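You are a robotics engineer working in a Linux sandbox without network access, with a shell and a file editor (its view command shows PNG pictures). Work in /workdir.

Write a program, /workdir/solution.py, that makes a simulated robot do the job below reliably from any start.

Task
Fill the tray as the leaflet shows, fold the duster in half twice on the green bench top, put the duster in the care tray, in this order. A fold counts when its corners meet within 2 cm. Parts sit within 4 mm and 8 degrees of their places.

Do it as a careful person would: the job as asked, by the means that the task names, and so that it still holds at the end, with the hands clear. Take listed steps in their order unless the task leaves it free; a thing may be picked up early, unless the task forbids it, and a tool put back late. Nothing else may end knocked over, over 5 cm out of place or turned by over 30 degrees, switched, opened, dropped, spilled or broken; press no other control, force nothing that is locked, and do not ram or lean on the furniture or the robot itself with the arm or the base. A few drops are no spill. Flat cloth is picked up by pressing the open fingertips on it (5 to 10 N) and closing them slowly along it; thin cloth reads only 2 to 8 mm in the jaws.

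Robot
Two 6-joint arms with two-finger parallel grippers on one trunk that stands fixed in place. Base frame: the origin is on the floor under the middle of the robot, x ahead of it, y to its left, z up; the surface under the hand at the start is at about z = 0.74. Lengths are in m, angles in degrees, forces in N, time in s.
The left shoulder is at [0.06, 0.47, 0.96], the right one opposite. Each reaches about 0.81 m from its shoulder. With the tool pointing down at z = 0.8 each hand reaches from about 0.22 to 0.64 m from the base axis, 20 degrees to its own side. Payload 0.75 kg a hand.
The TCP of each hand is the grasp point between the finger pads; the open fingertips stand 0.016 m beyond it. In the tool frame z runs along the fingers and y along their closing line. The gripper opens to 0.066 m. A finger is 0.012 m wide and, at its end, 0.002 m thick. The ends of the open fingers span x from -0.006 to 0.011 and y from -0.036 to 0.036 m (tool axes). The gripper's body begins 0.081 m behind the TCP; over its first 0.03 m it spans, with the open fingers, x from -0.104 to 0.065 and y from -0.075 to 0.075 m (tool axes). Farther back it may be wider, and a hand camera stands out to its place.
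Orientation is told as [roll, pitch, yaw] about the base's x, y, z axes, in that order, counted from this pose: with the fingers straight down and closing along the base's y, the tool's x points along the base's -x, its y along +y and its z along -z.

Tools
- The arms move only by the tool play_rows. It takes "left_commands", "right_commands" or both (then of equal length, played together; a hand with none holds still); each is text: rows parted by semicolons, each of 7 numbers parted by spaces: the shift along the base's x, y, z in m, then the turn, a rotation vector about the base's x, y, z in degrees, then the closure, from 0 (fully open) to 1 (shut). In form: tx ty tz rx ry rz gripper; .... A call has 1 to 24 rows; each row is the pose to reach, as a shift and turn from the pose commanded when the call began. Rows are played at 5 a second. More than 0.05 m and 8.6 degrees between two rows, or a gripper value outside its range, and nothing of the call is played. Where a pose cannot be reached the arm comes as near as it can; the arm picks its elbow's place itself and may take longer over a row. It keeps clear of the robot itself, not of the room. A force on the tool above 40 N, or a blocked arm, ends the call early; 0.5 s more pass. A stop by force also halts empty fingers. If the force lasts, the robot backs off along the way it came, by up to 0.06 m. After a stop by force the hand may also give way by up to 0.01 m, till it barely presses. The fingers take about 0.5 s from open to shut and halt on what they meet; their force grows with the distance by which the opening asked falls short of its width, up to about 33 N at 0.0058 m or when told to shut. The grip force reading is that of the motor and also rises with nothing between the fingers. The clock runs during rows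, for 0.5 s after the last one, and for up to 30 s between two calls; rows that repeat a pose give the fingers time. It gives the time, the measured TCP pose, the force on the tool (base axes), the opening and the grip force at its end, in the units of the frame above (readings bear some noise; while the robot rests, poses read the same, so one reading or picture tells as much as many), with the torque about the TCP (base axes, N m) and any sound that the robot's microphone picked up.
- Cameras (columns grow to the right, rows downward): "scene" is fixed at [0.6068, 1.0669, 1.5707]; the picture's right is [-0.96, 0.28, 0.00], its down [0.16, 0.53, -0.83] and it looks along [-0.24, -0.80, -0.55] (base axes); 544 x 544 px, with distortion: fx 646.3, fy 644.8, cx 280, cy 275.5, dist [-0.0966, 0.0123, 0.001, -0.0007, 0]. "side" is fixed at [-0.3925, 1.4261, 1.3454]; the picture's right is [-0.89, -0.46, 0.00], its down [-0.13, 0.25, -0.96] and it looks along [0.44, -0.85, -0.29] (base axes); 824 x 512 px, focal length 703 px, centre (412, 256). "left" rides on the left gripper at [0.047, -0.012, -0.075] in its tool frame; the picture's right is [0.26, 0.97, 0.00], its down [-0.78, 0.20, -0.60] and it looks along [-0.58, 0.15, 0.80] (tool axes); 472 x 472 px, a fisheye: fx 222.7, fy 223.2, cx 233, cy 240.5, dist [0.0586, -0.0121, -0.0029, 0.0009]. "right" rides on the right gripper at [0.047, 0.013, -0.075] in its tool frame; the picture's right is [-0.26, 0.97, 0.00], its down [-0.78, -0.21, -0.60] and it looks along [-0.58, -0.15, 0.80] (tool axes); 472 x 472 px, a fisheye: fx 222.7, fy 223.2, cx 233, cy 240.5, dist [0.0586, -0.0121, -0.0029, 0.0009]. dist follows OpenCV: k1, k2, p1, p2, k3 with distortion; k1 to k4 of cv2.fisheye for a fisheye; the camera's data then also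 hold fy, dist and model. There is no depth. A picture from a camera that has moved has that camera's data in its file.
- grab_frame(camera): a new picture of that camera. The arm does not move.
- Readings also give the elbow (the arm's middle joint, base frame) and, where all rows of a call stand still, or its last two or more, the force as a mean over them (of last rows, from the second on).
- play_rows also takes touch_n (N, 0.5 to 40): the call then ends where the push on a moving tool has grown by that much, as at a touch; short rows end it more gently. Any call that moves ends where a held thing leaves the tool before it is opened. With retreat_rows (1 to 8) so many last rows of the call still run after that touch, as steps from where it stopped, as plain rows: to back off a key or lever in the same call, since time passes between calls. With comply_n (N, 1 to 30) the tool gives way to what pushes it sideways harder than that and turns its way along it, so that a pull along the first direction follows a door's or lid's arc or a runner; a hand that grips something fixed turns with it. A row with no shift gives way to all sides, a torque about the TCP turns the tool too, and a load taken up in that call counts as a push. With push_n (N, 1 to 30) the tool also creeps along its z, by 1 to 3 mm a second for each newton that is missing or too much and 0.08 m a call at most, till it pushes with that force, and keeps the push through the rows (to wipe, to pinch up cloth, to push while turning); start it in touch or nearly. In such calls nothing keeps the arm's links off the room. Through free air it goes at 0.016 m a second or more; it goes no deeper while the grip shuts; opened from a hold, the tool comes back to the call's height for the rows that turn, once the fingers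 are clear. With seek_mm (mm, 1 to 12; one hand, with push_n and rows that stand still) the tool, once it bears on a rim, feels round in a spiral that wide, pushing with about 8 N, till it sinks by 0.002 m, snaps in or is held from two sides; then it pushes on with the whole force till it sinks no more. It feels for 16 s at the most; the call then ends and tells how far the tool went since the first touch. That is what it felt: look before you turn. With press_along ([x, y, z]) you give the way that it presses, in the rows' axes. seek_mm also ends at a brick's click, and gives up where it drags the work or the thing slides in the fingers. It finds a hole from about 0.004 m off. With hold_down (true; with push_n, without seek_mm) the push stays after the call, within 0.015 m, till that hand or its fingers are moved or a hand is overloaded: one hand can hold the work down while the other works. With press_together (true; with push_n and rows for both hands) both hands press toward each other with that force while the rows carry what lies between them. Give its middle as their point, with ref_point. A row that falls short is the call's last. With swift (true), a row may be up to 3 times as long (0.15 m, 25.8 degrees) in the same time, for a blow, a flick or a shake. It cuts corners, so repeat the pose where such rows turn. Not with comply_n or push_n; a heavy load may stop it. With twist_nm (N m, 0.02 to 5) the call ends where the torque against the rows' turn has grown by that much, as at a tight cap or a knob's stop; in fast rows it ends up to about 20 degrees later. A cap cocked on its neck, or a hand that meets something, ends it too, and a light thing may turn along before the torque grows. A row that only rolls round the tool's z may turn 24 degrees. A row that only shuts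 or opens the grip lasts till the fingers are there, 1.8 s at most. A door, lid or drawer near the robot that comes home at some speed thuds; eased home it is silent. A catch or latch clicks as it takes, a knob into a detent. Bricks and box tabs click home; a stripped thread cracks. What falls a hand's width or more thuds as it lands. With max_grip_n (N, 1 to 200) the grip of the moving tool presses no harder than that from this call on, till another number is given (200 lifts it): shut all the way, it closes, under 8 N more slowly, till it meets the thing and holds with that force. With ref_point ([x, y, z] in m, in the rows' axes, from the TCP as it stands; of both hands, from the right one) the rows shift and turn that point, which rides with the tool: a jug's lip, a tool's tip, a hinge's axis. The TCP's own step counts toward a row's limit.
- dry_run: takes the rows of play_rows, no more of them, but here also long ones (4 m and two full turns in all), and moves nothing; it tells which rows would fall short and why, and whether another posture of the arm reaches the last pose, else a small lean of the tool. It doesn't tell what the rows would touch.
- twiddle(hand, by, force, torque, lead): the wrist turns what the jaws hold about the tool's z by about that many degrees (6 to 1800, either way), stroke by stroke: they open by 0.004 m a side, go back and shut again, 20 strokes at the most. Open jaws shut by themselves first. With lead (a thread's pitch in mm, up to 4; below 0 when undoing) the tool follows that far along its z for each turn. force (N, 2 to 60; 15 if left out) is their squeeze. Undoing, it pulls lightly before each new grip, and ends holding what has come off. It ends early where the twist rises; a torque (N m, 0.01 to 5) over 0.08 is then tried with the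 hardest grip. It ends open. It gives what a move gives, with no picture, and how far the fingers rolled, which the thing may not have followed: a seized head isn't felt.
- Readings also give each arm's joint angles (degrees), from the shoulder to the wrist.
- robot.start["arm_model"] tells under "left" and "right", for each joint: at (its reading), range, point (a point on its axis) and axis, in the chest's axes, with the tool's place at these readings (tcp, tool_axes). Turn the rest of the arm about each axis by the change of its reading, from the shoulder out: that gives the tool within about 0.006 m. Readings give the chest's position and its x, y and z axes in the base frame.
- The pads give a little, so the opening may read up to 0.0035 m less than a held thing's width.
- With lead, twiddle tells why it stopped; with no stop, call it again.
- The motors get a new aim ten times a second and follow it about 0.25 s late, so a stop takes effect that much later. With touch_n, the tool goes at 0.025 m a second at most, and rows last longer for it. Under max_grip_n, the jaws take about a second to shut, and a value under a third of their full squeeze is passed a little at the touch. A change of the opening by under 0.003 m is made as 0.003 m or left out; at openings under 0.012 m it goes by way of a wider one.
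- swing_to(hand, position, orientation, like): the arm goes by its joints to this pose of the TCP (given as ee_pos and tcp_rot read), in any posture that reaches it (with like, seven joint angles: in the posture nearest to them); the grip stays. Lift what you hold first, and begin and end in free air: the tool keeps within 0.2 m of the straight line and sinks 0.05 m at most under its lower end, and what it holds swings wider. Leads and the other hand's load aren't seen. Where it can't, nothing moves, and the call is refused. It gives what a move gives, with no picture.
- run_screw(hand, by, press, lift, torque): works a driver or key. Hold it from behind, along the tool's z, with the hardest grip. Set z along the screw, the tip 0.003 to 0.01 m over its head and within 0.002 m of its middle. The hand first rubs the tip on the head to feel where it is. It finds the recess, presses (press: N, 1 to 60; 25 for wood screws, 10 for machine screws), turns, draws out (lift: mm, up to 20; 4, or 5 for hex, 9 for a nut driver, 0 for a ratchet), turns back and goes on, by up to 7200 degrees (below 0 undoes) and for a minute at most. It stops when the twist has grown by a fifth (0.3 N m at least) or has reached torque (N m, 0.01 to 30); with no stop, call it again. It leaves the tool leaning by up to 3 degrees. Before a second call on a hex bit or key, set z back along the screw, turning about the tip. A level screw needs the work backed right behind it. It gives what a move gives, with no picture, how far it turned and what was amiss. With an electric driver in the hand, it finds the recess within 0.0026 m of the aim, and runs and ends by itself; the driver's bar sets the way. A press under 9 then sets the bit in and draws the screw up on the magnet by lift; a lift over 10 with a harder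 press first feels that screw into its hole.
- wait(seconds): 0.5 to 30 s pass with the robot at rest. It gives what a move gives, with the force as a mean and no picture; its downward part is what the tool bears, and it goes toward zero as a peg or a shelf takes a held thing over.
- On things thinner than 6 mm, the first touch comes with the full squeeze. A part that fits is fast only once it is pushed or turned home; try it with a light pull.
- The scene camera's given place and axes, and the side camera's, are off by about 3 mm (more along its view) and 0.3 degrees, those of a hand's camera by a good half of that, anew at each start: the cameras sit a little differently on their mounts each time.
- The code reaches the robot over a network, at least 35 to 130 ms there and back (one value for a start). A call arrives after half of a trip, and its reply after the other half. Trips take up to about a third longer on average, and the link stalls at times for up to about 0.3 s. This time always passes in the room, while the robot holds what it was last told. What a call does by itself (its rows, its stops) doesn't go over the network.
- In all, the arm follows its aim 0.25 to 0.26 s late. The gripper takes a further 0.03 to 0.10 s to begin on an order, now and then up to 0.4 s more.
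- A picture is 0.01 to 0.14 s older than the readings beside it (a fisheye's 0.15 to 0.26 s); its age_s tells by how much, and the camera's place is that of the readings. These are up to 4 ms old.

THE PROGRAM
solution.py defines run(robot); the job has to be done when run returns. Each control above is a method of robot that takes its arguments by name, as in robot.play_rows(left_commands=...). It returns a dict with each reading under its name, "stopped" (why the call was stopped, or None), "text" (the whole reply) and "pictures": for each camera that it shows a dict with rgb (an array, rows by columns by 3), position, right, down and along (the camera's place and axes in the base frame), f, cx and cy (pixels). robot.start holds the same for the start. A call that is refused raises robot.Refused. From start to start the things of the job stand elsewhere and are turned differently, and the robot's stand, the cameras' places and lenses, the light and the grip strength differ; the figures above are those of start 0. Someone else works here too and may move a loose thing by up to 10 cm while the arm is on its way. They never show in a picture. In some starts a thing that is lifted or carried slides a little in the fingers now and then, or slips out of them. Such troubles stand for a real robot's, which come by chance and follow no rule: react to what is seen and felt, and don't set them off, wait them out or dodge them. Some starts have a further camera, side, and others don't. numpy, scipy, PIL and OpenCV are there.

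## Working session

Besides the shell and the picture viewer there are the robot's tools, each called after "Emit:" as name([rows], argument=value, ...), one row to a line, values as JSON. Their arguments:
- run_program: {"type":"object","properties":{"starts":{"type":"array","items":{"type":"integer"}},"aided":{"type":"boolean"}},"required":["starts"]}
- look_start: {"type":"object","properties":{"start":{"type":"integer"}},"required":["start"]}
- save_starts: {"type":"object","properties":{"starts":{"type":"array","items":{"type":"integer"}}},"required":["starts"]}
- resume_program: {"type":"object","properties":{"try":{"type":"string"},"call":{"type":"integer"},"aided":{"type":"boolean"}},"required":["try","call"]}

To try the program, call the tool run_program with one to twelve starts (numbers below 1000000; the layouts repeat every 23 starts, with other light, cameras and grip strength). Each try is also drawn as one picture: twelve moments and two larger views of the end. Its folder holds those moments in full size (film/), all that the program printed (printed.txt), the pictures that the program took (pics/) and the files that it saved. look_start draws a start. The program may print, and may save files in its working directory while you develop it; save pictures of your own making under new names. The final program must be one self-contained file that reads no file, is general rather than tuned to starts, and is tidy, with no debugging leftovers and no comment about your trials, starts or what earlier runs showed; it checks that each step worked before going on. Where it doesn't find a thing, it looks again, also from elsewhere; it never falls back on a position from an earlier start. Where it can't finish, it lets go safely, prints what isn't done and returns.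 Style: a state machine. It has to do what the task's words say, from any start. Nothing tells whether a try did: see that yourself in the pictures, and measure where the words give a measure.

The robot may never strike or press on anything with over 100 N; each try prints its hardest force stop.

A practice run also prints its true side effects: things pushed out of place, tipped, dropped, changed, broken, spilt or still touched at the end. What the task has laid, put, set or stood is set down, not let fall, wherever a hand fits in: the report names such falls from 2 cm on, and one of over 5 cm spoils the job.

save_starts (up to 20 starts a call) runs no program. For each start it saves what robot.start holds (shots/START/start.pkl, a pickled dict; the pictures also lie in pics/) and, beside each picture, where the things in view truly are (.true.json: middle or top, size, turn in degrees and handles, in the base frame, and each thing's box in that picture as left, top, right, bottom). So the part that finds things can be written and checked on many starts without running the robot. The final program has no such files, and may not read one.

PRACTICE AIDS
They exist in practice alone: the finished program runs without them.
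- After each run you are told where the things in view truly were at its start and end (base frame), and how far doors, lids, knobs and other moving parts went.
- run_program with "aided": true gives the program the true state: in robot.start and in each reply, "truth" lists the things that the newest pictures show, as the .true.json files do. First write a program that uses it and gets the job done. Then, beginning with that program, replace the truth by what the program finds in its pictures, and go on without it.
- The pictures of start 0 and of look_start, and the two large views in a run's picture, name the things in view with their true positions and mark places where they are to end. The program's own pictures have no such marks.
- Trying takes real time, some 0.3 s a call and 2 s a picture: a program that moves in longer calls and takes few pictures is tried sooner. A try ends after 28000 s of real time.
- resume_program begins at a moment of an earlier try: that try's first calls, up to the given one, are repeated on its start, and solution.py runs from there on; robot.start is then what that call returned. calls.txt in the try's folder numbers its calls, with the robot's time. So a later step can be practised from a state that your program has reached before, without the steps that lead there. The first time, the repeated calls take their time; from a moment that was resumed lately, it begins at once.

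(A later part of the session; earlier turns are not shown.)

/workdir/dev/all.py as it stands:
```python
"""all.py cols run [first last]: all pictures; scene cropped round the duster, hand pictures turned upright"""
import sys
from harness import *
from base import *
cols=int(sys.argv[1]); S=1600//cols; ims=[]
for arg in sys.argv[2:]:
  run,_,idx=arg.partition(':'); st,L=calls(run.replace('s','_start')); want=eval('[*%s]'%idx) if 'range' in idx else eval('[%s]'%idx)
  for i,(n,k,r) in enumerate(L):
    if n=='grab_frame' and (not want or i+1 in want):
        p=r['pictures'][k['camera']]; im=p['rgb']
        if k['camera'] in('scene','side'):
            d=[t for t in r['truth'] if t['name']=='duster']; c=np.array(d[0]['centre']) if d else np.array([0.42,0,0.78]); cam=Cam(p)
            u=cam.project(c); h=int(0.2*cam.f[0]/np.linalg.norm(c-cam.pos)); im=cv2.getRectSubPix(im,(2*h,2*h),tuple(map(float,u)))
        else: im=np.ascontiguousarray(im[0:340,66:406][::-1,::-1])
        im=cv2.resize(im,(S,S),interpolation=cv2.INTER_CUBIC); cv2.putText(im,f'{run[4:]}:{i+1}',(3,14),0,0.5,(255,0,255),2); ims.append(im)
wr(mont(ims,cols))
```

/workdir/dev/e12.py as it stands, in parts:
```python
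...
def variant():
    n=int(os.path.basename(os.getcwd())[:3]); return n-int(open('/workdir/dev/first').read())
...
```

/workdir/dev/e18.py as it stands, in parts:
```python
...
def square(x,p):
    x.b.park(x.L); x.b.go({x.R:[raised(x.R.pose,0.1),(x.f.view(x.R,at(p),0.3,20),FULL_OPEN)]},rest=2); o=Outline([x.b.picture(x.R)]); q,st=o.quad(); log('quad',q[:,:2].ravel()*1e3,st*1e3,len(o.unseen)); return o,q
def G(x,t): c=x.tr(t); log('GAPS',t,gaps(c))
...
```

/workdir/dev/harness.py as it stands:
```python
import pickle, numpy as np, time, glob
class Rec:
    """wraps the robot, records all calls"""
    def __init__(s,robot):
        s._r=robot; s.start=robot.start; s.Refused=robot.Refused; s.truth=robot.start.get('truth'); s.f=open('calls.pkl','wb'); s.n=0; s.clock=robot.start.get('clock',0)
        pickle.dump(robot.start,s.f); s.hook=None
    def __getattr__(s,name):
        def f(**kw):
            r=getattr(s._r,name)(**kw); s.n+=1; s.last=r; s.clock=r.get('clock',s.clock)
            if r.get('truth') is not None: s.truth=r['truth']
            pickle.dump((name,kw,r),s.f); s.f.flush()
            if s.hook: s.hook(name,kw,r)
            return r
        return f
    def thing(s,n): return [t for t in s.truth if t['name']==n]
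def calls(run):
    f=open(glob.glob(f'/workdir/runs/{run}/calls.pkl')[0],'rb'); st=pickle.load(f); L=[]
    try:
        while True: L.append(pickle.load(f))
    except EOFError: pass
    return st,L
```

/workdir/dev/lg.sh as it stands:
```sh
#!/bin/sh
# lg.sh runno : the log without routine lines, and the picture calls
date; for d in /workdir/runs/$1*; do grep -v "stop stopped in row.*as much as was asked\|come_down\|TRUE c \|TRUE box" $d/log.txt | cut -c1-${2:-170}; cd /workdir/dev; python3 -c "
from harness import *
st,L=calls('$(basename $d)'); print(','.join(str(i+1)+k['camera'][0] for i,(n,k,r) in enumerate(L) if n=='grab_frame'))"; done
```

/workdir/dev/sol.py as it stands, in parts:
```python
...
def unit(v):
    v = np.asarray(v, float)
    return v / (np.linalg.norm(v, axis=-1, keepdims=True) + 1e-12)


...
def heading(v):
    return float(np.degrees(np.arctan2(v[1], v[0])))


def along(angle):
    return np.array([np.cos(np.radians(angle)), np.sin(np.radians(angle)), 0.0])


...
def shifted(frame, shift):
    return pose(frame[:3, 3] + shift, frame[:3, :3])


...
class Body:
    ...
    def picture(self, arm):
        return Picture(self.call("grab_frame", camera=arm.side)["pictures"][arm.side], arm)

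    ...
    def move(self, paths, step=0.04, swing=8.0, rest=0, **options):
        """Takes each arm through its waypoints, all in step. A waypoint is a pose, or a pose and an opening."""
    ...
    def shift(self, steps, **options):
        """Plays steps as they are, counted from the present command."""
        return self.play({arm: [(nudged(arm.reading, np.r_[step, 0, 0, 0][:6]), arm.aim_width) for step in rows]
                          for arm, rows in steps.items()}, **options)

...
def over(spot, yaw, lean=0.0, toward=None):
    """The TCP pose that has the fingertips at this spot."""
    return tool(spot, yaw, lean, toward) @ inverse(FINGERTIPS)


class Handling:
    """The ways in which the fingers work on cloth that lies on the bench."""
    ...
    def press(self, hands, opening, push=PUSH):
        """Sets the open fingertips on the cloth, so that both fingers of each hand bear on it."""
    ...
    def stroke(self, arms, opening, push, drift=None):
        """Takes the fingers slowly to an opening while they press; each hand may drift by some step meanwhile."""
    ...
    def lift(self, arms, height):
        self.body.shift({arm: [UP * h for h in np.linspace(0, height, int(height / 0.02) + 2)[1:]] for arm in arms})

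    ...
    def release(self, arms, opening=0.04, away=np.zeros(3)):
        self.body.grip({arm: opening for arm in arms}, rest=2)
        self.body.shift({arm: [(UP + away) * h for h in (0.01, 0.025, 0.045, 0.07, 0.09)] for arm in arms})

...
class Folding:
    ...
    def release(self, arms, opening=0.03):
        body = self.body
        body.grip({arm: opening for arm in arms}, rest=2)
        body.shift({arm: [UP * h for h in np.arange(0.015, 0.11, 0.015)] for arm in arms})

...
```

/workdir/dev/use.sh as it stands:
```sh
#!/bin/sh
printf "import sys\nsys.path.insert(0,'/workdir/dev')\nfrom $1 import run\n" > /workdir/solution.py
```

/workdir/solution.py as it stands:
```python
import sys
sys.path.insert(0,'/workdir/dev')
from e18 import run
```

```bash
cd /workdir; for n in 041 042 043; do sh dev/lg.sh $n 200; done; cd dev; python3 all.py 6 041s12 042s12 043s12
```

```text
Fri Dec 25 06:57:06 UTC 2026
3 521 quad [294.4996 -78.3422 443.0207 -76.3887 446.3174  73.9993 282.2969  73.9999] 10.111983641182379 0
17 544   TRUE pressed ('(287 58 741) (305 64 753) (307 65 754) (306 62 742)', 0.27, 0.769)
17 544 GAPS pressed 10:22 20:25 21:2 30:19 31:11 32:12
20 547   TRUE ironed ('(237 20 741) (252 31 754) (254 33 754) (254 30 742)', 0.28, 0.769)
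20 547 GAPS ironed 10:23 20:25 21:3 30:20 31:12 32:12
28 560   TRUE pressed ('(237 20 741) (252 31 754) (254 33 754) (254 30 742)', 0.28, 0.769)
28 560 GAPS pressed 10:23 20:25 21:3 30:20 31:12 32:12
31 563   TRUE ironed ('(206 8 731) (216 21 753) (217 22 753) (218 20 740)', 0.27, 0.769)
31 563 GAPS ironed 10:27 20:28 21:1 30:19 31:13 32:13
45 585   TRUE ironed corner ('(216 17 733) (228 29 752) (233 34 751) (230 28 741)', 0.28, 0.767)
45 585 GAPS ironed corner 10:25 20:30 21:7 30:20 31:11 32:12
48 592 quad [ 259.9196 -112.5108  403.7558  -68.5928  368.1849   75.09    247.4877   46.2541] 3.9964544238570534 161
3r,17s,20s,28s,31s,45s,48r
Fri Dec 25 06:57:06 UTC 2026
3 521 quad [294.4439 -78.8673 443.9988 -75.3756 444.0012  73.9997 280.3406  73.9995] 10.832751303720855 0
17 552   TRUE pinched ('(288 27 741) (304 36 754) (306 38 754) (306 37 742)', 0.24, 0.766)
17 552 GAPS pinched 10:22 20:25 21:3 30:21 31:12 32:12
17 552 0.0024
20 556   TRUE over ('(307 -184 741) (323 -181 748) (325 -180 748) (328 -182 742)', 0.21, 0.832)
20 556 GAPS over 10:18 20:20 21:2 30:21 31:8 32:7
22 559   TRUE in ('(320 -336 745) (333 -334 761) (334 -334 761) (335 -317 746)', 0.25, 0.766)
22 559 GAPS in 10:21 20:21 21:1 30:24 31:23 32:23
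25 568   TRUE stowed ('(319 -335 745) (331 -332 759) (332 -332 760) (335 -316 746)', 0.26, 0.77)
25 568 GAPS stowed 10:19 20:20 21:1 30:25 31:21 32:21
27 570 quad [ 336.8223 -460.7336  480.6857 -455.3729  484.8952 -312.9977  322.8213 -308.9287] 12.568962473655436 0
3r,17s,18r,20s,22s,25s,27r
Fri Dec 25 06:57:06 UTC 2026
3 521 quad [294.4439 -78.8673 443.9988 -75.3756 444.0012  73.9997 280.3406  73.9995] 10.832751303720855 0
16 542   TRUE turned ('(453 -14 741) (461 -31 754) (462 -33 754) (460 -33 742)', 0.27, 0.769)
16 542 GAPS turned 10:23 20:25 21:2 30:20 31:12 32:12
18 545 quad [ 321.6158 -170.      470.3474 -170.      466.3809   -4.0694  313.4078  -23.5903] 10.513154757539597 0
32 569   TRUE pinched ('(474 -51 741) (479 -70 753) (480 -79 751) (476 -68 742)', 0.24, 0.794)
32 569 GAPS pinched 10:23 20:30 21:9 30:17 31:12 32:15
32 569 0.0024
35 572   TRUE over ('(471 -205 741) (477 -221 757) (480 -230 760) (473 -219 743)', 0.21, 0.838)
35 572 GAPS over 10:23 20:33 21:10 30:14 31:15 32:21
37 575   TRUE in ('(475 -332 745) (481 -354 755) (486 -365 751) (476 -343 745)', 0.24, 0.796)
37 575 GAPS in 10:25 20:35 21:13 30:11 31:16 32:25
40 578   TRUE stowed ('(475 -332 745) (481 -354 755) (486 -365 751) (476 -343 745)', 0.26, 0.772)
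40 578 GAPS stowed 10:25 20:35 21:13 30:11 31:16 32:25
42 580 quad [ 325.7068 -456.8204  470.5513 -483.9724  498.8424 -325.7711  334.7687 -313.2899] 14.218407462571541 0
3r,16s,18r,32s,33r,35s,37s,40s,42r
```

View /workdir/dev/a.png

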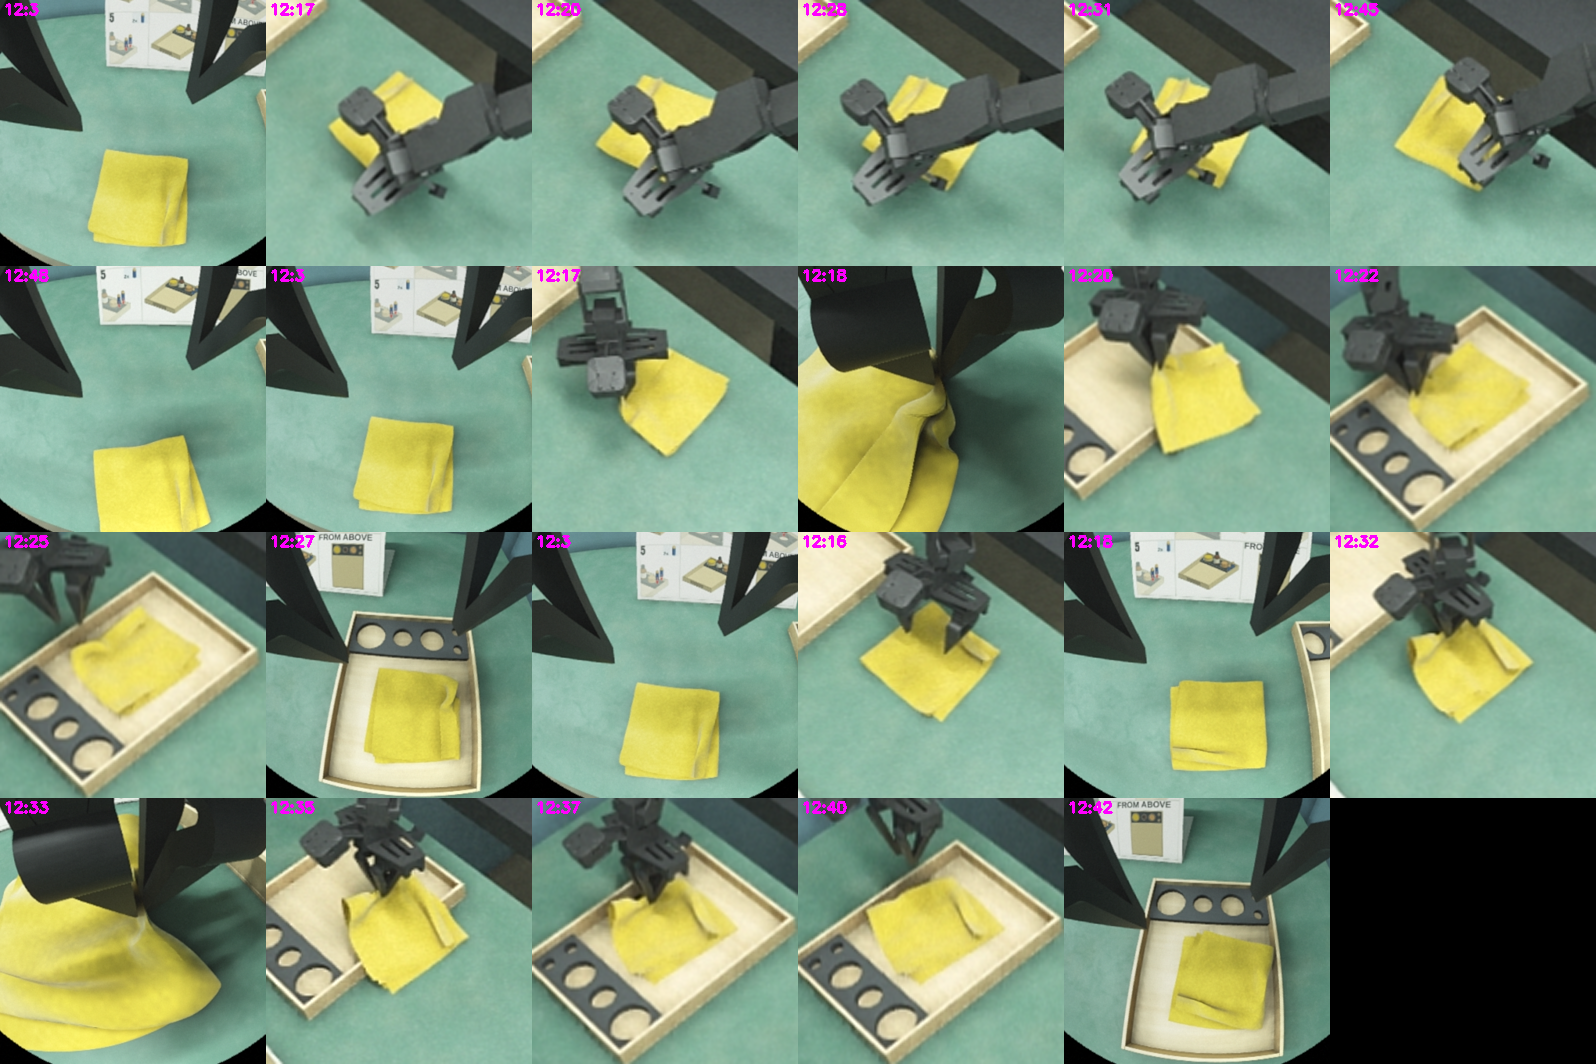

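```bash
cd /workdir; cat > dev/e19.py <<'E'
from e18 import square,G
from e17 import *
def run(robot):
    x=X(robot,'014_start12'); b,f,L,R=x.b,x.f,x.L,x.R; H=Handling(b); v=variant()
    p=(0.37,0) if v<2 else (0.39,-0.37)
    o,q=square(x,p)
    pick=lambda d:q[np.argmax(q@along(d))]
    M,C,O,B=pick(-45),pick(45),pick(135),pick(-135); d=unit(O-M)
    if v==0:
        H.press({R:over(O-d*0.024,heading(d)-90,10)},0.066); G(x,'pressed'); b.picture(R)
        for w in (0.05,0.04,0.03):
            H.stroke([R],w,10); G(x,'w%.3f'%w); b.picture(R)
        H.lift([R],0.04); G(x,'lifted'); b.picture(R)
        H.press({R:over(x.tip(R)*[1,1,0]+[0,0,BENCH_Z],heading(d)-90,10)},0.045); H.stroke([R],0,10); G(x,'shut'); b.picture(R); H.release([R],0.03); G(x,'released'); square(x,p)
    if v==1:
        H.press({R:over(O-d*0.035,heading(d),0)},0.066); G(x,'pressed'); H.stroke([R],0,10); G(x,'shut'); b.picture(R); H.lift([R],0.05); G(x,'lifted'); b.picture(R)
        b.shift({R:[-UP*0.02,-UP*0.035]}); H.release([R],0.03); G(x,'released'); square(x,p)
    if v==2:
        K=at((0.428-0.146,-0.375+0.11)); H.press({R:over(O-d*0.06+UP*0.006,heading(d)-90,0)},0.03,7); G(x,'pressed')
        t0=x.tip(R); go=(K-O)*[1,1,0]; log(go*1e3)
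        for extra in (0,0.012,0.024):
            for _ in range(2):
                m=(t0+go+d*extra-x.tip(R))*[1,1,0]; b.move({R:[shifted(R.pose,m)]},step=0.008,push_n=6,press_along=DOWN)
            G(x,'in %.3f'%extra); log((x.tip(R)-t0)*1e3,R.force); b.picture(R)
        H.lift([R],0.05); G(x,'lifted'); square(x,p)
E
sh dev/use.sh e19; echo 44 > dev/first
```

```text
(no output)
```

Emit:
resume_program(try="040_start12", call=276, aided=true)

```text
start 12: the program ran to its end; ended at 572 s after 49 calls; force stops 0; side effects: none; picture: runs/044_start12/film.png
truly, at the start (base frame, m): wax tin middle [0.403, 0.401, 0.755], turned 11.0 degrees; oil bottle middle [0.42, 0.073, 0.782], turned 129.0 degrees; cork sanding block middle [0.39, 0.154, 0.757], turned -96.0 degrees; filler stick middle [0.329, -0.009, 0.766], turned -48.0 degrees; filler stick middle [0.29, 0.257, 0.766], turned -122.0 degrees; duster middle [0.545, 0.223, 0.759], its own corners [[0.529, 0.342, 0.741], [0.517, 0.245, 0.741], [0.643, 0.135, 0.741], [0.479, 0.232, 0.769]], 22% lying open; green bench top top [0.608, -0.05, 0.74], turned -90.0 degrees; care tray top [0.391, -0.375, 0.744], turned -90.0 degrees; care tray middle [0.428, -0.375, 0.755], turned -90.0 degrees; leaflet middle [0.751, -0.102, 0.873], turned -93.0 degrees
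truly, at the end (base frame, m): wax tin middle [0.506, 0.736, 0.755], turned 23.0 degrees; oil bottle middle [0.312, 0.737, 0.782], turned -170.0 degrees; cork sanding block middle [0.457, 0.736, 0.757], turned -53.0 degrees; filler stick middle [0.37, 0.737, 0.766], turned 13.0 degrees; filler stick middle [0.413, 0.736, 0.766], turned -80.0 degrees; duster middle [0.349, 0.011, 0.744], its own corners [[0.273, 0.076, 0.741], [0.295, 0.073, 0.759], [0.292, 0.075, 0.767], [0.291, 0.081, 0.742]], 26% lying open; green bench top top [0.608, -0.05, 0.74], turned -90.0 degrees; care tray top [0.391, -0.375, 0.744], turned -90.0 degrees; leaflet middle [0.751, -0.102, 0.873], turned -93.0 degrees; care tray middle [0.428, -0.375, 0.755], turned -90.0 degrees
```

Emit:
resume_program(try="040_start12", call=276, aided=true)

```text
start 12: the program ran to its end; ended at 552 s after 23 calls; force stops 0; side effects: none; picture: runs/045_start12/film.png
truly, at the start (base frame, m): wax tin middle [0.403, 0.401, 0.755], turned 11.0 degrees; oil bottle middle [0.42, 0.073, 0.782], turned 129.0 degrees; cork sanding block middle [0.39, 0.154, 0.757], turned -96.0 degrees; filler stick middle [0.329, -0.009, 0.766], turned -48.0 degrees; filler stick middle [0.29, 0.257, 0.766], turned -122.0 degrees; duster middle [0.545, 0.223, 0.759], its own corners [[0.529, 0.342, 0.741], [0.517, 0.245, 0.741], [0.643, 0.135, 0.741], [0.479, 0.232, 0.769]], 22% lying open; green bench top top [0.608, -0.05, 0.74], turned -90.0 degrees; care tray top [0.391, -0.375, 0.744], turned -90.0 degrees; care tray middle [0.428, -0.375, 0.755], turned -90.0 degrees; leaflet middle [0.751, -0.102, 0.873], turned -93.0 degrees
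truly, at the end (base frame, m): wax tin middle [0.506, 0.736, 0.755], turned 23.0 degrees; oil bottle middle [0.312, 0.737, 0.782], turned -170.0 degrees; cork sanding block middle [0.457, 0.736, 0.757], turned -53.0 degrees; filler stick middle [0.37, 0.737, 0.766], turned 13.0 degrees; filler stick middle [0.413, 0.736, 0.766], turned -80.0 degrees; duster middle [0.359, -0.001, 0.746], its own corners [[0.283, 0.057, 0.751], [0.297, 0.056, 0.764], [0.295, 0.066, 0.762], [0.295, 0.067, 0.744]], 25% lying open; green bench top top [0.608, -0.05, 0.74], turned -90.0 degrees; care tray top [0.391, -0.375, 0.744], turned -90.0 degrees; leaflet middle [0.751, -0.102, 0.873], turned -93.0 degrees; care tray middle [0.428, -0.375, 0.755], turned -90.0 degrees
```

Emit:
resume_program(try="042_start12", call=301, aided=true)

```text
start 12: the program ran to its end; ended at 591 s after 26 calls; force stops 0; side effects: none; picture: runs/046_start12/film.png
truly, at the start (base frame, m): wax tin middle [0.403, 0.401, 0.755], turned 11.0 degrees; oil bottle middle [0.42, 0.073, 0.782], turned 129.0 degrees; cork sanding block middle [0.39, 0.154, 0.757], turned -96.0 degrees; filler stick middle [0.329, -0.009, 0.766], turned -48.0 degrees; filler stick middle [0.29, 0.257, 0.766], turned -122.0 degrees; duster middle [0.545, 0.223, 0.759], its own corners [[0.529, 0.342, 0.741], [0.517, 0.245, 0.741], [0.643, 0.135, 0.741], [0.479, 0.232, 0.769]], 22% lying open; green bench top top [0.608, -0.05, 0.74], turned -90.0 degrees; care tray top [0.391, -0.375, 0.744], turned -90.0 degrees; care tray middle [0.428, -0.375, 0.755], turned -90.0 degrees; leaflet middle [0.751, -0.102, 0.873], turned -93.0 degrees
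truly, at the end (base frame, m): wax tin middle [0.506, 0.736, 0.755], turned 23.0 degrees; oil bottle middle [0.312, 0.737, 0.782], turned -170.0 degrees; cork sanding block middle [0.457, 0.736, 0.757], turned -53.0 degrees; filler stick middle [0.37, 0.737, 0.766], turned 13.0 degrees; filler stick middle [0.413, 0.736, 0.766], turned -80.0 degrees; duster middle [0.344, -0.332, 0.748], its own corners [[0.278, -0.279, 0.76], [0.278, -0.27, 0.761], [0.279, -0.269, 0.763], [0.291, -0.264, 0.749]], 22% lying open; green bench top top [0.608, -0.05, 0.74], turned -90.0 degrees; care tray top [0.387, -0.373, 0.744], turned -90.0 degrees; care tray middle [0.424, -0.373, 0.755], turned -90.0 degrees; leaflet middle [0.751, -0.102, 0.873], turned -93.0 degrees
```

```bash
cd /workdir; for n in 044 045 046; do sh dev/lg.sh $n 200; done; cd dev; python3 all.py 7 044s12 045s12 046s12
```

```text
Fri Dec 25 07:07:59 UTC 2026
3 521 quad [294.4439 -78.8673 443.9988 -75.3756 444.0012  73.9997 280.3406  73.9995] 10.832751303720855 0
16 539   TRUE pressed ('(288 64 741) (306 70 753) (309 71 753) (308 69 741)', 0.27, 0.769)
16 539 GAPS pressed 10:22 20:25 21:3 30:21 31:12 32:12
19 541   TRUE w0.050 ('(285 69 741) (303 75 753) (306 76 752) (305 74 741)', 0.27, 0.769)
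19 541 GAPS w0.050 10:22 20:25 21:3 30:21 31:12 32:11
22 542   TRUE w0.040 ('(288 67 740) (300 78 753) (303 79 752) (303 76 741)', 0.27, 0.769)
22 542 GAPS w0.040 10:21 20:23 21:3 30:18 31:13 32:11
25 544   TRUE w0.030 ('(285 70 740) (302 81 755) (303 84 755) (300 80 740)', 0.27, 0.769)
25 544 GAPS w0.030 10:25 20:27 21:3 30:18 31:15 32:16
28 545   TRUE lifted ('(280 62 741) (299 72 760) (300 74 762) (294 72 742)', 0.27, 0.769)
28 545 GAPS lifted 10:29 20:31 21:3 30:17 31:19 32:21
43 567   TRUE shut ('(290 75 741) (315 69 763) (315 63 779) (293 83 742)', 0.25, 0.779)
43 567 GAPS shut 10:34 20:47 21:17 30:9 31:33 32:47
47 570   TRUE released ('(273 76 741) (295 73 759) (292 75 767) (291 81 742)', 0.26, 0.767)
47 570 GAPS released 10:29 20:32 21:9 30:19 31:19 32:26
49 572 quad [272.0016 -56.8206 422.3028 -62.2197 432.3856  87.3821 271.9994  90.5355] 8.176887923631648 0
3r,16s,17r,19s,20r,22s,23r,25s,26r,28s,29r,43s,44r,47s,49r
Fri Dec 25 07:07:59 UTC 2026
3 521 quad [294.5439 -78.4686 444.     -75.469  444.      73.9999 280.4763  74.0003] 9.664025569914138 0
11 535   TRUE pressed ('(286 61 741) (301 70 750) (305 73 749) (304 66 742)', 0.27, 0.769)
11 535 GAPS pressed 10:20 20:24 21:5 30:19 31:9 32:10
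13 543   TRUE shut ('(293 66 751) (308 55 764) (297 68 760) (303 59 751)', 0.21, 0.774)
13 543 GAPS shut 10:23 20:10 21:17 30:12 31:14 32:14
16 544   TRUE lifted ('(289 56 772) (303 46 786) (293 59 781) (298 50 772)', 0.21, 0.793)
16 544 GAPS lifted 10:22 20:10 21:17 30:11 31:15 32:14
21 548   TRUE released ('(283 57 751) (297 56 764) (295 66 762) (295 67 744)', 0.25, 0.769)
21 548 GAPS released 10:19 20:19 21:10 30:17 31:23 32:18
23 552 quad [290.     -70.     440.9666 -70.     434.4838  80.4705 290.0011  67.5961] 10.001059557807565 0
3r,11s,13s,14r,16s,17r,21s,23r
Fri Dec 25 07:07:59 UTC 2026
2 570 quad [ 336.7021 -461.137   480.6502 -456.3206  484.9138 -313.2246  322.9564 -308.8298] 12.287550926554875 0
10 581   TRUE pressed ('(321 -334 747) (331 -330 750) (335 -331 753) (337 -316 746)', 0.25, 0.77)
10 581 GAPS pressed 10:11 20:16 21:5 30:24 31:16 32:17
10 581 [-40.9564  43.8298   0.    ]
13 584   TRUE in 0.000 ('(282 -286 747) (291 -283 750) (294 -283 753) (297 -268 746)', 0.26, 0.77)
13 584 GAPS in 0.000 10:10 20:14 21:4 30:23 31:17 32:17
13 584 [-41.4825  46.2645  -0.1521] [ 3.1 -1.   6.8]
17 586   TRUE in 0.012 ('(282 -286 755) (283 -277 753) (286 -278 755) (291 -265 746)', 0.24, 0.77)
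17 586 GAPS in 0.012 10:9 20:9 21:4 30:25 31:16 32:17
17 586 [-50.5406  52.2444   0.2284] [ 4.5 -0.4  5.5]
21 588   TRUE in 0.024 ('(280 -275 757) (280 -268 758) (282 -268 758) (293 -264 746)', 0.22, 0.769)
21 588 GAPS in 0.024 10:7 20:7 21:2 30:20 31:18 32:17
21 588 [-59.3193  60.9515   0.0182] [ 4.  -0.8  5.3]
24 589   TRUE lifted ('(278 -279 760) (278 -270 761) (279 -269 763) (291 -264 749)', 0.22, 0.769)
24 589 GAPS lifted 10:9 20:10 21:2 30:23 31:19 32:19
26 591 quad [ 278.7017 -400.4033  426.0001 -390.8847  425.9999 -248.5319  273.1324 -256.2345] 7.937916440760868 0
2r,10s,13s,14r,17s,18r,21s,22r,24s,26r
```

View /workdir/dev/a.png

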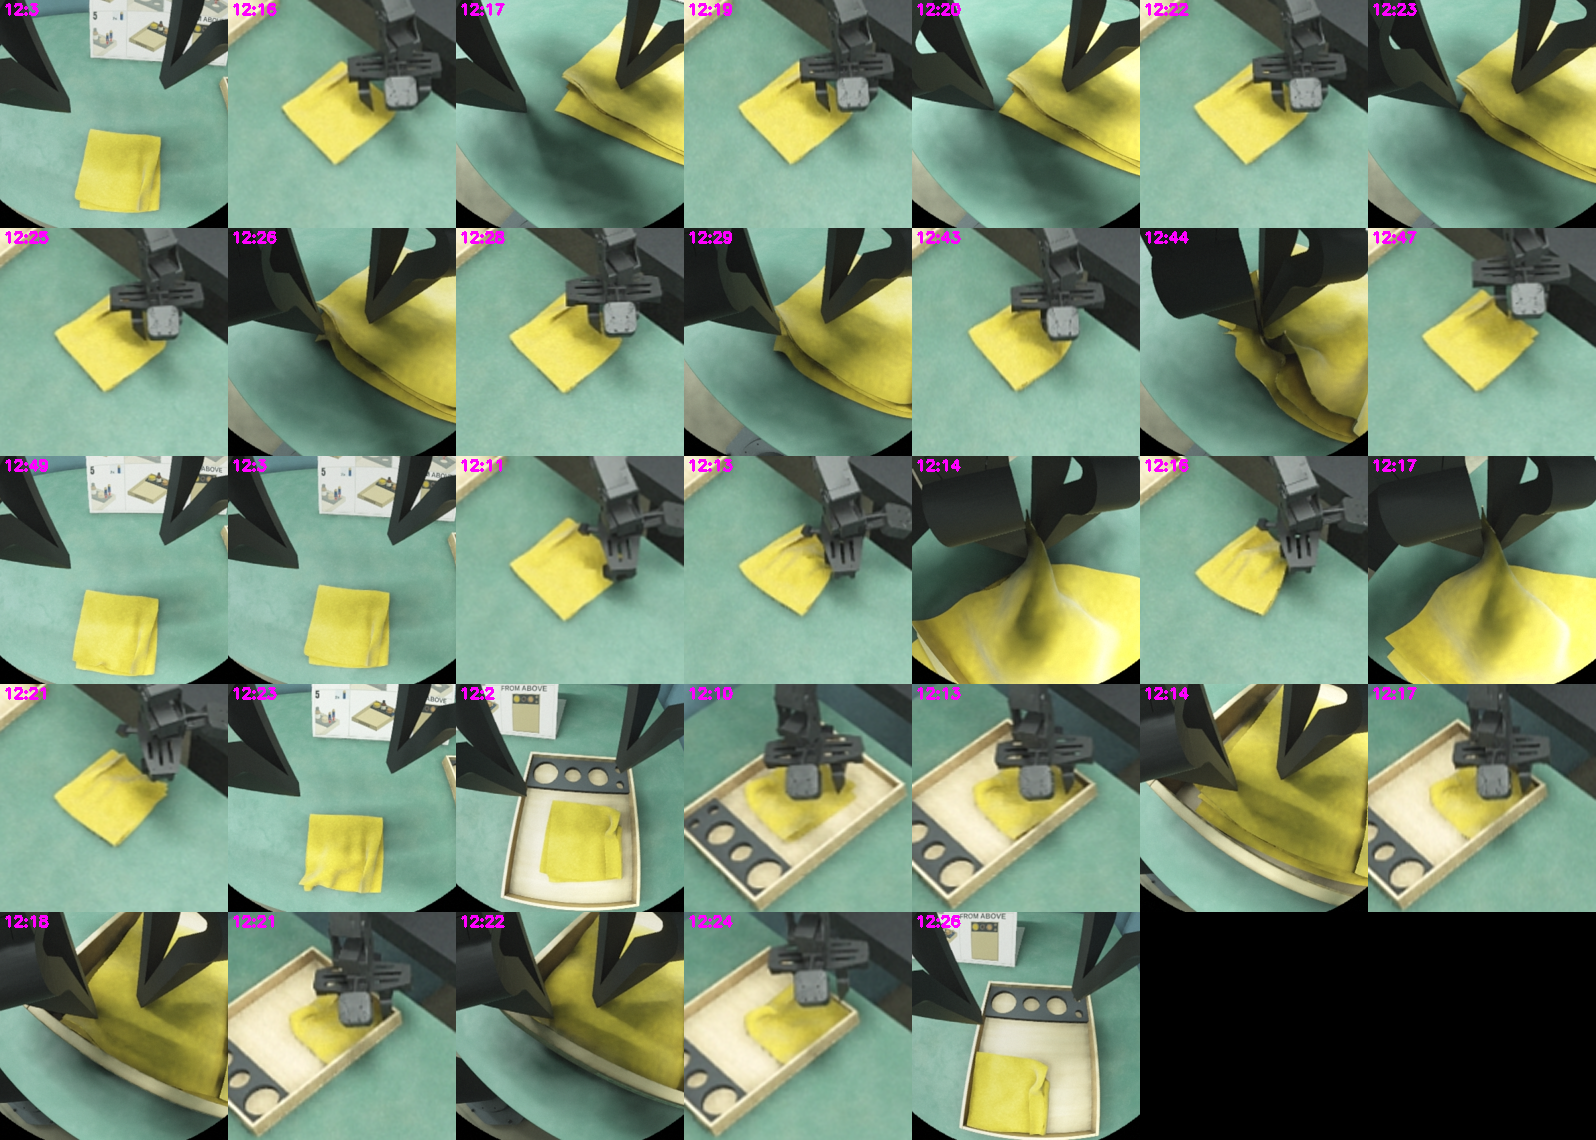

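```bash
cd /workdir; grep -n "class BenchEdge" -A22 src/s1b_shapes.py; sed -n 1,45p src/s1b_shapes.py; cat dev/tops.py | head -40; for d in runs/014_*; do grep -h place $d/log.txt | tr '\n' ' '; done
```

```text
166:class BenchEdge:
167-    """The bench top's edge toward the robot; it runs along y."""
168-
169-    name = "bench"
170-
171-    def edges(self, eye):
172-        return Edges([straight([0, -0.6, 0], [0, 0.5, 0], [-1, 0, 0], COLOUR["bench"], ANY, 110)])
173-
174-
175-class Fingers:
176-    """The fingers at an opening, in the tool's frame."""
177-
178-    WEDGE = np.array([[-2, 0, 16.4], [9, 0, 16.4], [7.6, 4, 16.8], [36, 0, -59], [-10, 1, -59], [23.3, 35, -59], [-10, 35, -59]]) / 1000
179-    KNUCKLE = np.array([[x, y, z] for x, z in ((-0.02, -0.05), (0.019, -0.036), (0.032, -0.05), (0.034, -0.068), (-0.02, -0.08))
180-                        for y in (0.003, 0.038)])
181-
182-    def __init__(self, width):
183-        self.width = width
184-
185-    def both(self, points):
186-        return [(points + [0, self.width / 2, 0]) * [1, side, 1] for side in (1, -1)]
187-
188-    def bulk(self):


# ---------------------------------------------------------------- what things look like

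# A tone is log(R/G), log(B/G) and log(G), counted from the bench's. A surface's hues lie between two ends,
# its brightness within a range.
COLOURS = {
    "bench": (-0.06, -0.02, 0.05, 0.0, -0.9, 0.25),
    "cloth": (0.27, -0.3, 0.36, -0.85, -0.9, 0.35),
    "lid": (0.25, 0.08, 0.35, -1.4, -0.7, 0.35),
    "brass": (0.25, 0.05, 0.28, -0.55, -1.1, 0.35),
    "mirror": (0.05, -0.22, 0.12, -0.52, -0.8, -0.2),
    "cork": (0.3, -0.1, 0.46, -0.28, -0.7, 0.3),
    "bevel": (0.3, -0.12, 0.46, -0.28, -0.9, 0.3),
    "flank": (0.2, -0.18, 0.48, -0.3, -1.2, 0.1),
    "paper": (0.2, 0.0, 0.64, -0.12, -1.45, -0.2),
    "wax": (0.23, 0.0, 0.34, -0.27, -0.5, 0.35),
    "blue": (-0.02, 0.22, -0.23, 0.45, -1.3, -0.3),
    "amber": (0.33, -0.19, 0.68, -0.5, -1.25, -0.5),
    "label": (0.07, -0.08, 0.22, 0.0, -0.55, 0.25),
    "glass": (-0.04, -0.07, 0.25, -0.14, -1.45, -0.4),
    "cap": (0.07, 0.0, 0.22, 0.09, -1.5, 0.1),
    "black": (0.12, 0.02, 0.24, 0.1, -1.8, -0.6),
    "wood": (0.29, 0.0, 0.42, -0.27, -0.6, 0.35),
}
COLOUR = {name: index for index, name in enumerate(COLOURS)}
COLOUR_TABLE = np.array(list(COLOURS.values()), np.float32).T
ANY = -1


def likeness(tones, colour):
    """From 0 to 1: how well these tones fit a surface (an index, or an array of them)."""
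    red, blue, last_red, last_blue, low, high = COLOUR_TABLE[:, colour]
    span_red, span_blue, red, blue = last_red - red, last_blue - blue, tones[..., 0] - red, tones[..., 1] - blue
    share = np.clip((red * span_red + blue * span_blue) / (span_red ** 2 + span_blue ** 2), 0, 1)
    miss = (red - share * span_red) ** 2 + (blue - share * span_blue) ** 2
    return 1 / (1 + (miss / 0.1 ** 2 + (tones[..., 2] - np.clip(tones[..., 2], low, high)) ** 2 / 0.3 ** 2) ** 2)


class Edges:
    """Points on a thing's edges: each with its tangent, a direction across, and the surfaces before and after."""

    def __init__(self, pieces):
        columns = [[np.broadcast_to(c, np.shape(piece[0])[:2 if i < 3 else 1]) for i, c in enumerate(piece)] for piece in pieces]
        self.points, self.tangents, self.across, self.before, self.after = (np.concatenate(c) for c in zip(*columns))
"""tops.py cols run:n,n -> top-down maps of the looks that ended at call n (all looks if 'all')"""
import sys,re
from data import *
from base import mont,wr
class Run:
    def __init__(s,run):
        s.name=run; s.st,s.L=calls(run); s.arms={h:Arm(h,s.st) for h in('left','right')}
        f=f'/workdir/runs/{run}/cal.pkl'
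        try:
            for h,(e,c) in pickle.load(open(f,'rb')).items(): s.arms[h].errors,s.arms[h].camera_shift=e,c
        except FileNotFoundError:
            from replay import Replay,Stop
            job=Job(Replay(run)); job.filling.survey(); s.arms={a.side:a for a in job.body.arms}
            pickle.dump({h:(a.errors,a.camera_shift) for h,a in s.arms.items()},open(f,'wb'))
        s.log=open(f'/workdir/runs/{run}/log.txt').read().splitlines()
    def pic(s,n):
        for name,k,r in s.L[n-1::-1]:
            if 'left_ee_pos' in r:
                for a in s.arms.values(): a.read(r)
                break
        name,k,r=s.L[n-1]; p=Picture(r['pictures'][k['camera']],s.arms[k['camera']]); p.truth=r.get('truth'); p.i=n
        d=[t for t in p.truth or [] if t['name']=='duster']; p.corners=np.array(d[0]['own_corners']) if d else None
        return p
    def group(s,n):
        P=[]
        while s.L[n-1][0]=='grab_frame' or (s.L[n-2][0]=='grab_frame' and s.L[n-3][0]=='grab_frame'):
            if s.L[n-1][0]=='grab_frame' and s.L[n-1][1]['camera'] in s.arms: P.append(s.pic(n))
            n-=1
        return P
    def looks(s): return [int(l.split()[0]) for l in s.log if ' look area' in l]
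def top(P,mid,half=0.2,res=0.001,z=0.741):
    X,Y=np.meshgrid(np.arange(half,-half,-res)+mid[0],np.arange(half,-half,-res)+mid[1],indexing='ij'); G=np.dstack([X,Y,0*X+z])
    W=0;I=0
    for p in P:
        u=p.pixels(G); w=(sample(p.open,u)+1e-4)*(0.3/np.linalg.norm(G-p.pos,axis=2))**30; W=W+w; I=I+w[...,None]*sample(p.rgb,u)
    return np.uint8(I/W[...,None]),lambda q:(int((mid[1]+half-q[1])/res),int((mid[0]+half-q[0])/res))
def show(R,n,half=0.2,res=0.001,mid=None):
    P=R.group(n); o=Outline(P); im,px=top(P,o.middle if mid is None else mid,half,res)
    for q in o.ring[::2]: cv2.circle(im,px(q),0,(255,0,0),-1)
    for t in o.tips(): cv2.putText(im,'%d'%(t.odds*100),px(t.pos),0,0.45,(255,255,255),1)
50 95 place [408.5065   0.     740.    ] 50 96 place [449.   0. 740.] 50 91 place [449.   0. 740.] 50 90 place [464.1042   0.     740.    ] 50 94 place [449.      26.1217 740.    ] 50 88 place [449.   0. 740.] 50 96 place [449.   0. 740.] 52 99 place [412.097   0.    740.   ] 
```

```bash
cd /workdir; cat dev/ed.py dev/build.sh; sed -n 186,204p src/s1b_shapes.py; grep -n "class Tray" -A22 src/s1b_shapes.py
```

```text
"""rep(file, old, new): exact, unique replacement in src"""
def rep(f,old,new):
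    p=('/workdir/src/'+f+'.py') if not f.endswith('.py') else f; s=open(p).read()
    assert s.count(old)==1,(f,s.count(old),old[:60])
    open(p,'w').write(s.replace(old,new))
def between(f,a,b,new):
    p=('/workdir/src/'+f+'.py') if not f.endswith('.py') else f; s=open(p).read()
    assert s.count(a)==1,(f,s.count(a),a[:60]); i=s.index(a); j=s.index(b,i+1) if b else len(s)
    open(p,'w').write(s[:i]+new+s[j:])
#!/bin/sh
cd /workdir/src; cat $(LC_ALL=C ls s*.py) > /workdir/dev/sol.py
        return [(points + [0, self.width / 2, 0]) * [1, side, 1] for side in (1, -1)]

    def bulk(self):
        """Points all over the fingers and the underside of the gripper's body."""
        share = np.linspace(0, 1, 9)[:, None, None, None]
        wedge = (self.WEDGE[:3, None] * (1 - share) + self.WEDGE[3:] * share).reshape(-1, 3)
        body = [[x, y, -0.081] for x in np.linspace(-0.104, 0.065, 8) for y in np.linspace(-0.075, 0.075, 7)]
        return np.vstack(self.both(np.vstack([wedge, self.KNUCKLE])) + [body])

    def edges(self, eye):
        pieces = []
        for wedge, side in zip(self.both(self.WEDGE), (1, -1)):
            for start, end, share, across in ((0, 4, 0.35, [-1, -side, 0]), (2, 5, 0.3, [1, side, 0]), (0, 1, 1, [0, -side, 1])):
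                last = wedge[start] + share * (wedge[end] - wedge[start])
                pieces.append(straight(wedge[start], last, across, COLOUR["black"], ANY, 6 if share == 1 else 16))
        return Edges(pieces)


TRAY, BENCH = Tray(), BenchEdge()
127:class Tray:
128-    """The care tray, about the middle of its underside; the insert lies at its +x end."""
129-
130-    name = "care tray"
131-    HALF = np.array([0.152, 0.116])
132-    HEIGHT, WALL, FLOOR = 0.0287, 0.0056, 0.004
133-    INSERT_FROM, INSERT_TOP, DEPTH = 0.072, 0.016, 0.012
134-    # The leaflet's steps in their order: the part, its pocket's place and radius, and the yaw at which the fingers have room there.
135-    POCKETS = [(TIN, (0.109, 0.0748), 0.028, -45), (BOTTLE, (0.109, 0.0137), 0.018, 0), (CORK, (0.109, -0.0423), 0.023, 45),
136-               (STICK, (0.128, -0.0903), 0.009, 0), (STICK, (0.09, -0.0903), 0.009, 0)]
137-
138-    def seat(self, step):
139-        _, place, _, yaw = self.POCKETS[step]
140-        return pose([*place, self.FLOOR], turn(UP * yaw))
141-
142-    def edges(self, eye):
143-        wood, black, bench = COLOUR["wood"], COLOUR["black"], COLOUR["bench"]
144-        inner = self.HALF - self.WALL
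145-        pieces = []
146-        for axis, sign in ((0, 1), (0, -1), (1, 1), (1, -1)):
147-            out, run = sign * np.eye(3)[axis], np.eye(3)[1 - axis]
148-            middle = out * self.HALF[axis] + UP * (self.HEIGHT if eye @ out < self.HALF[axis] else 0)
149-            pieces.append(straight(middle - run * inner[1 - axis], middle + run * inner[1 - axis], out, wood, bench, 48))
```

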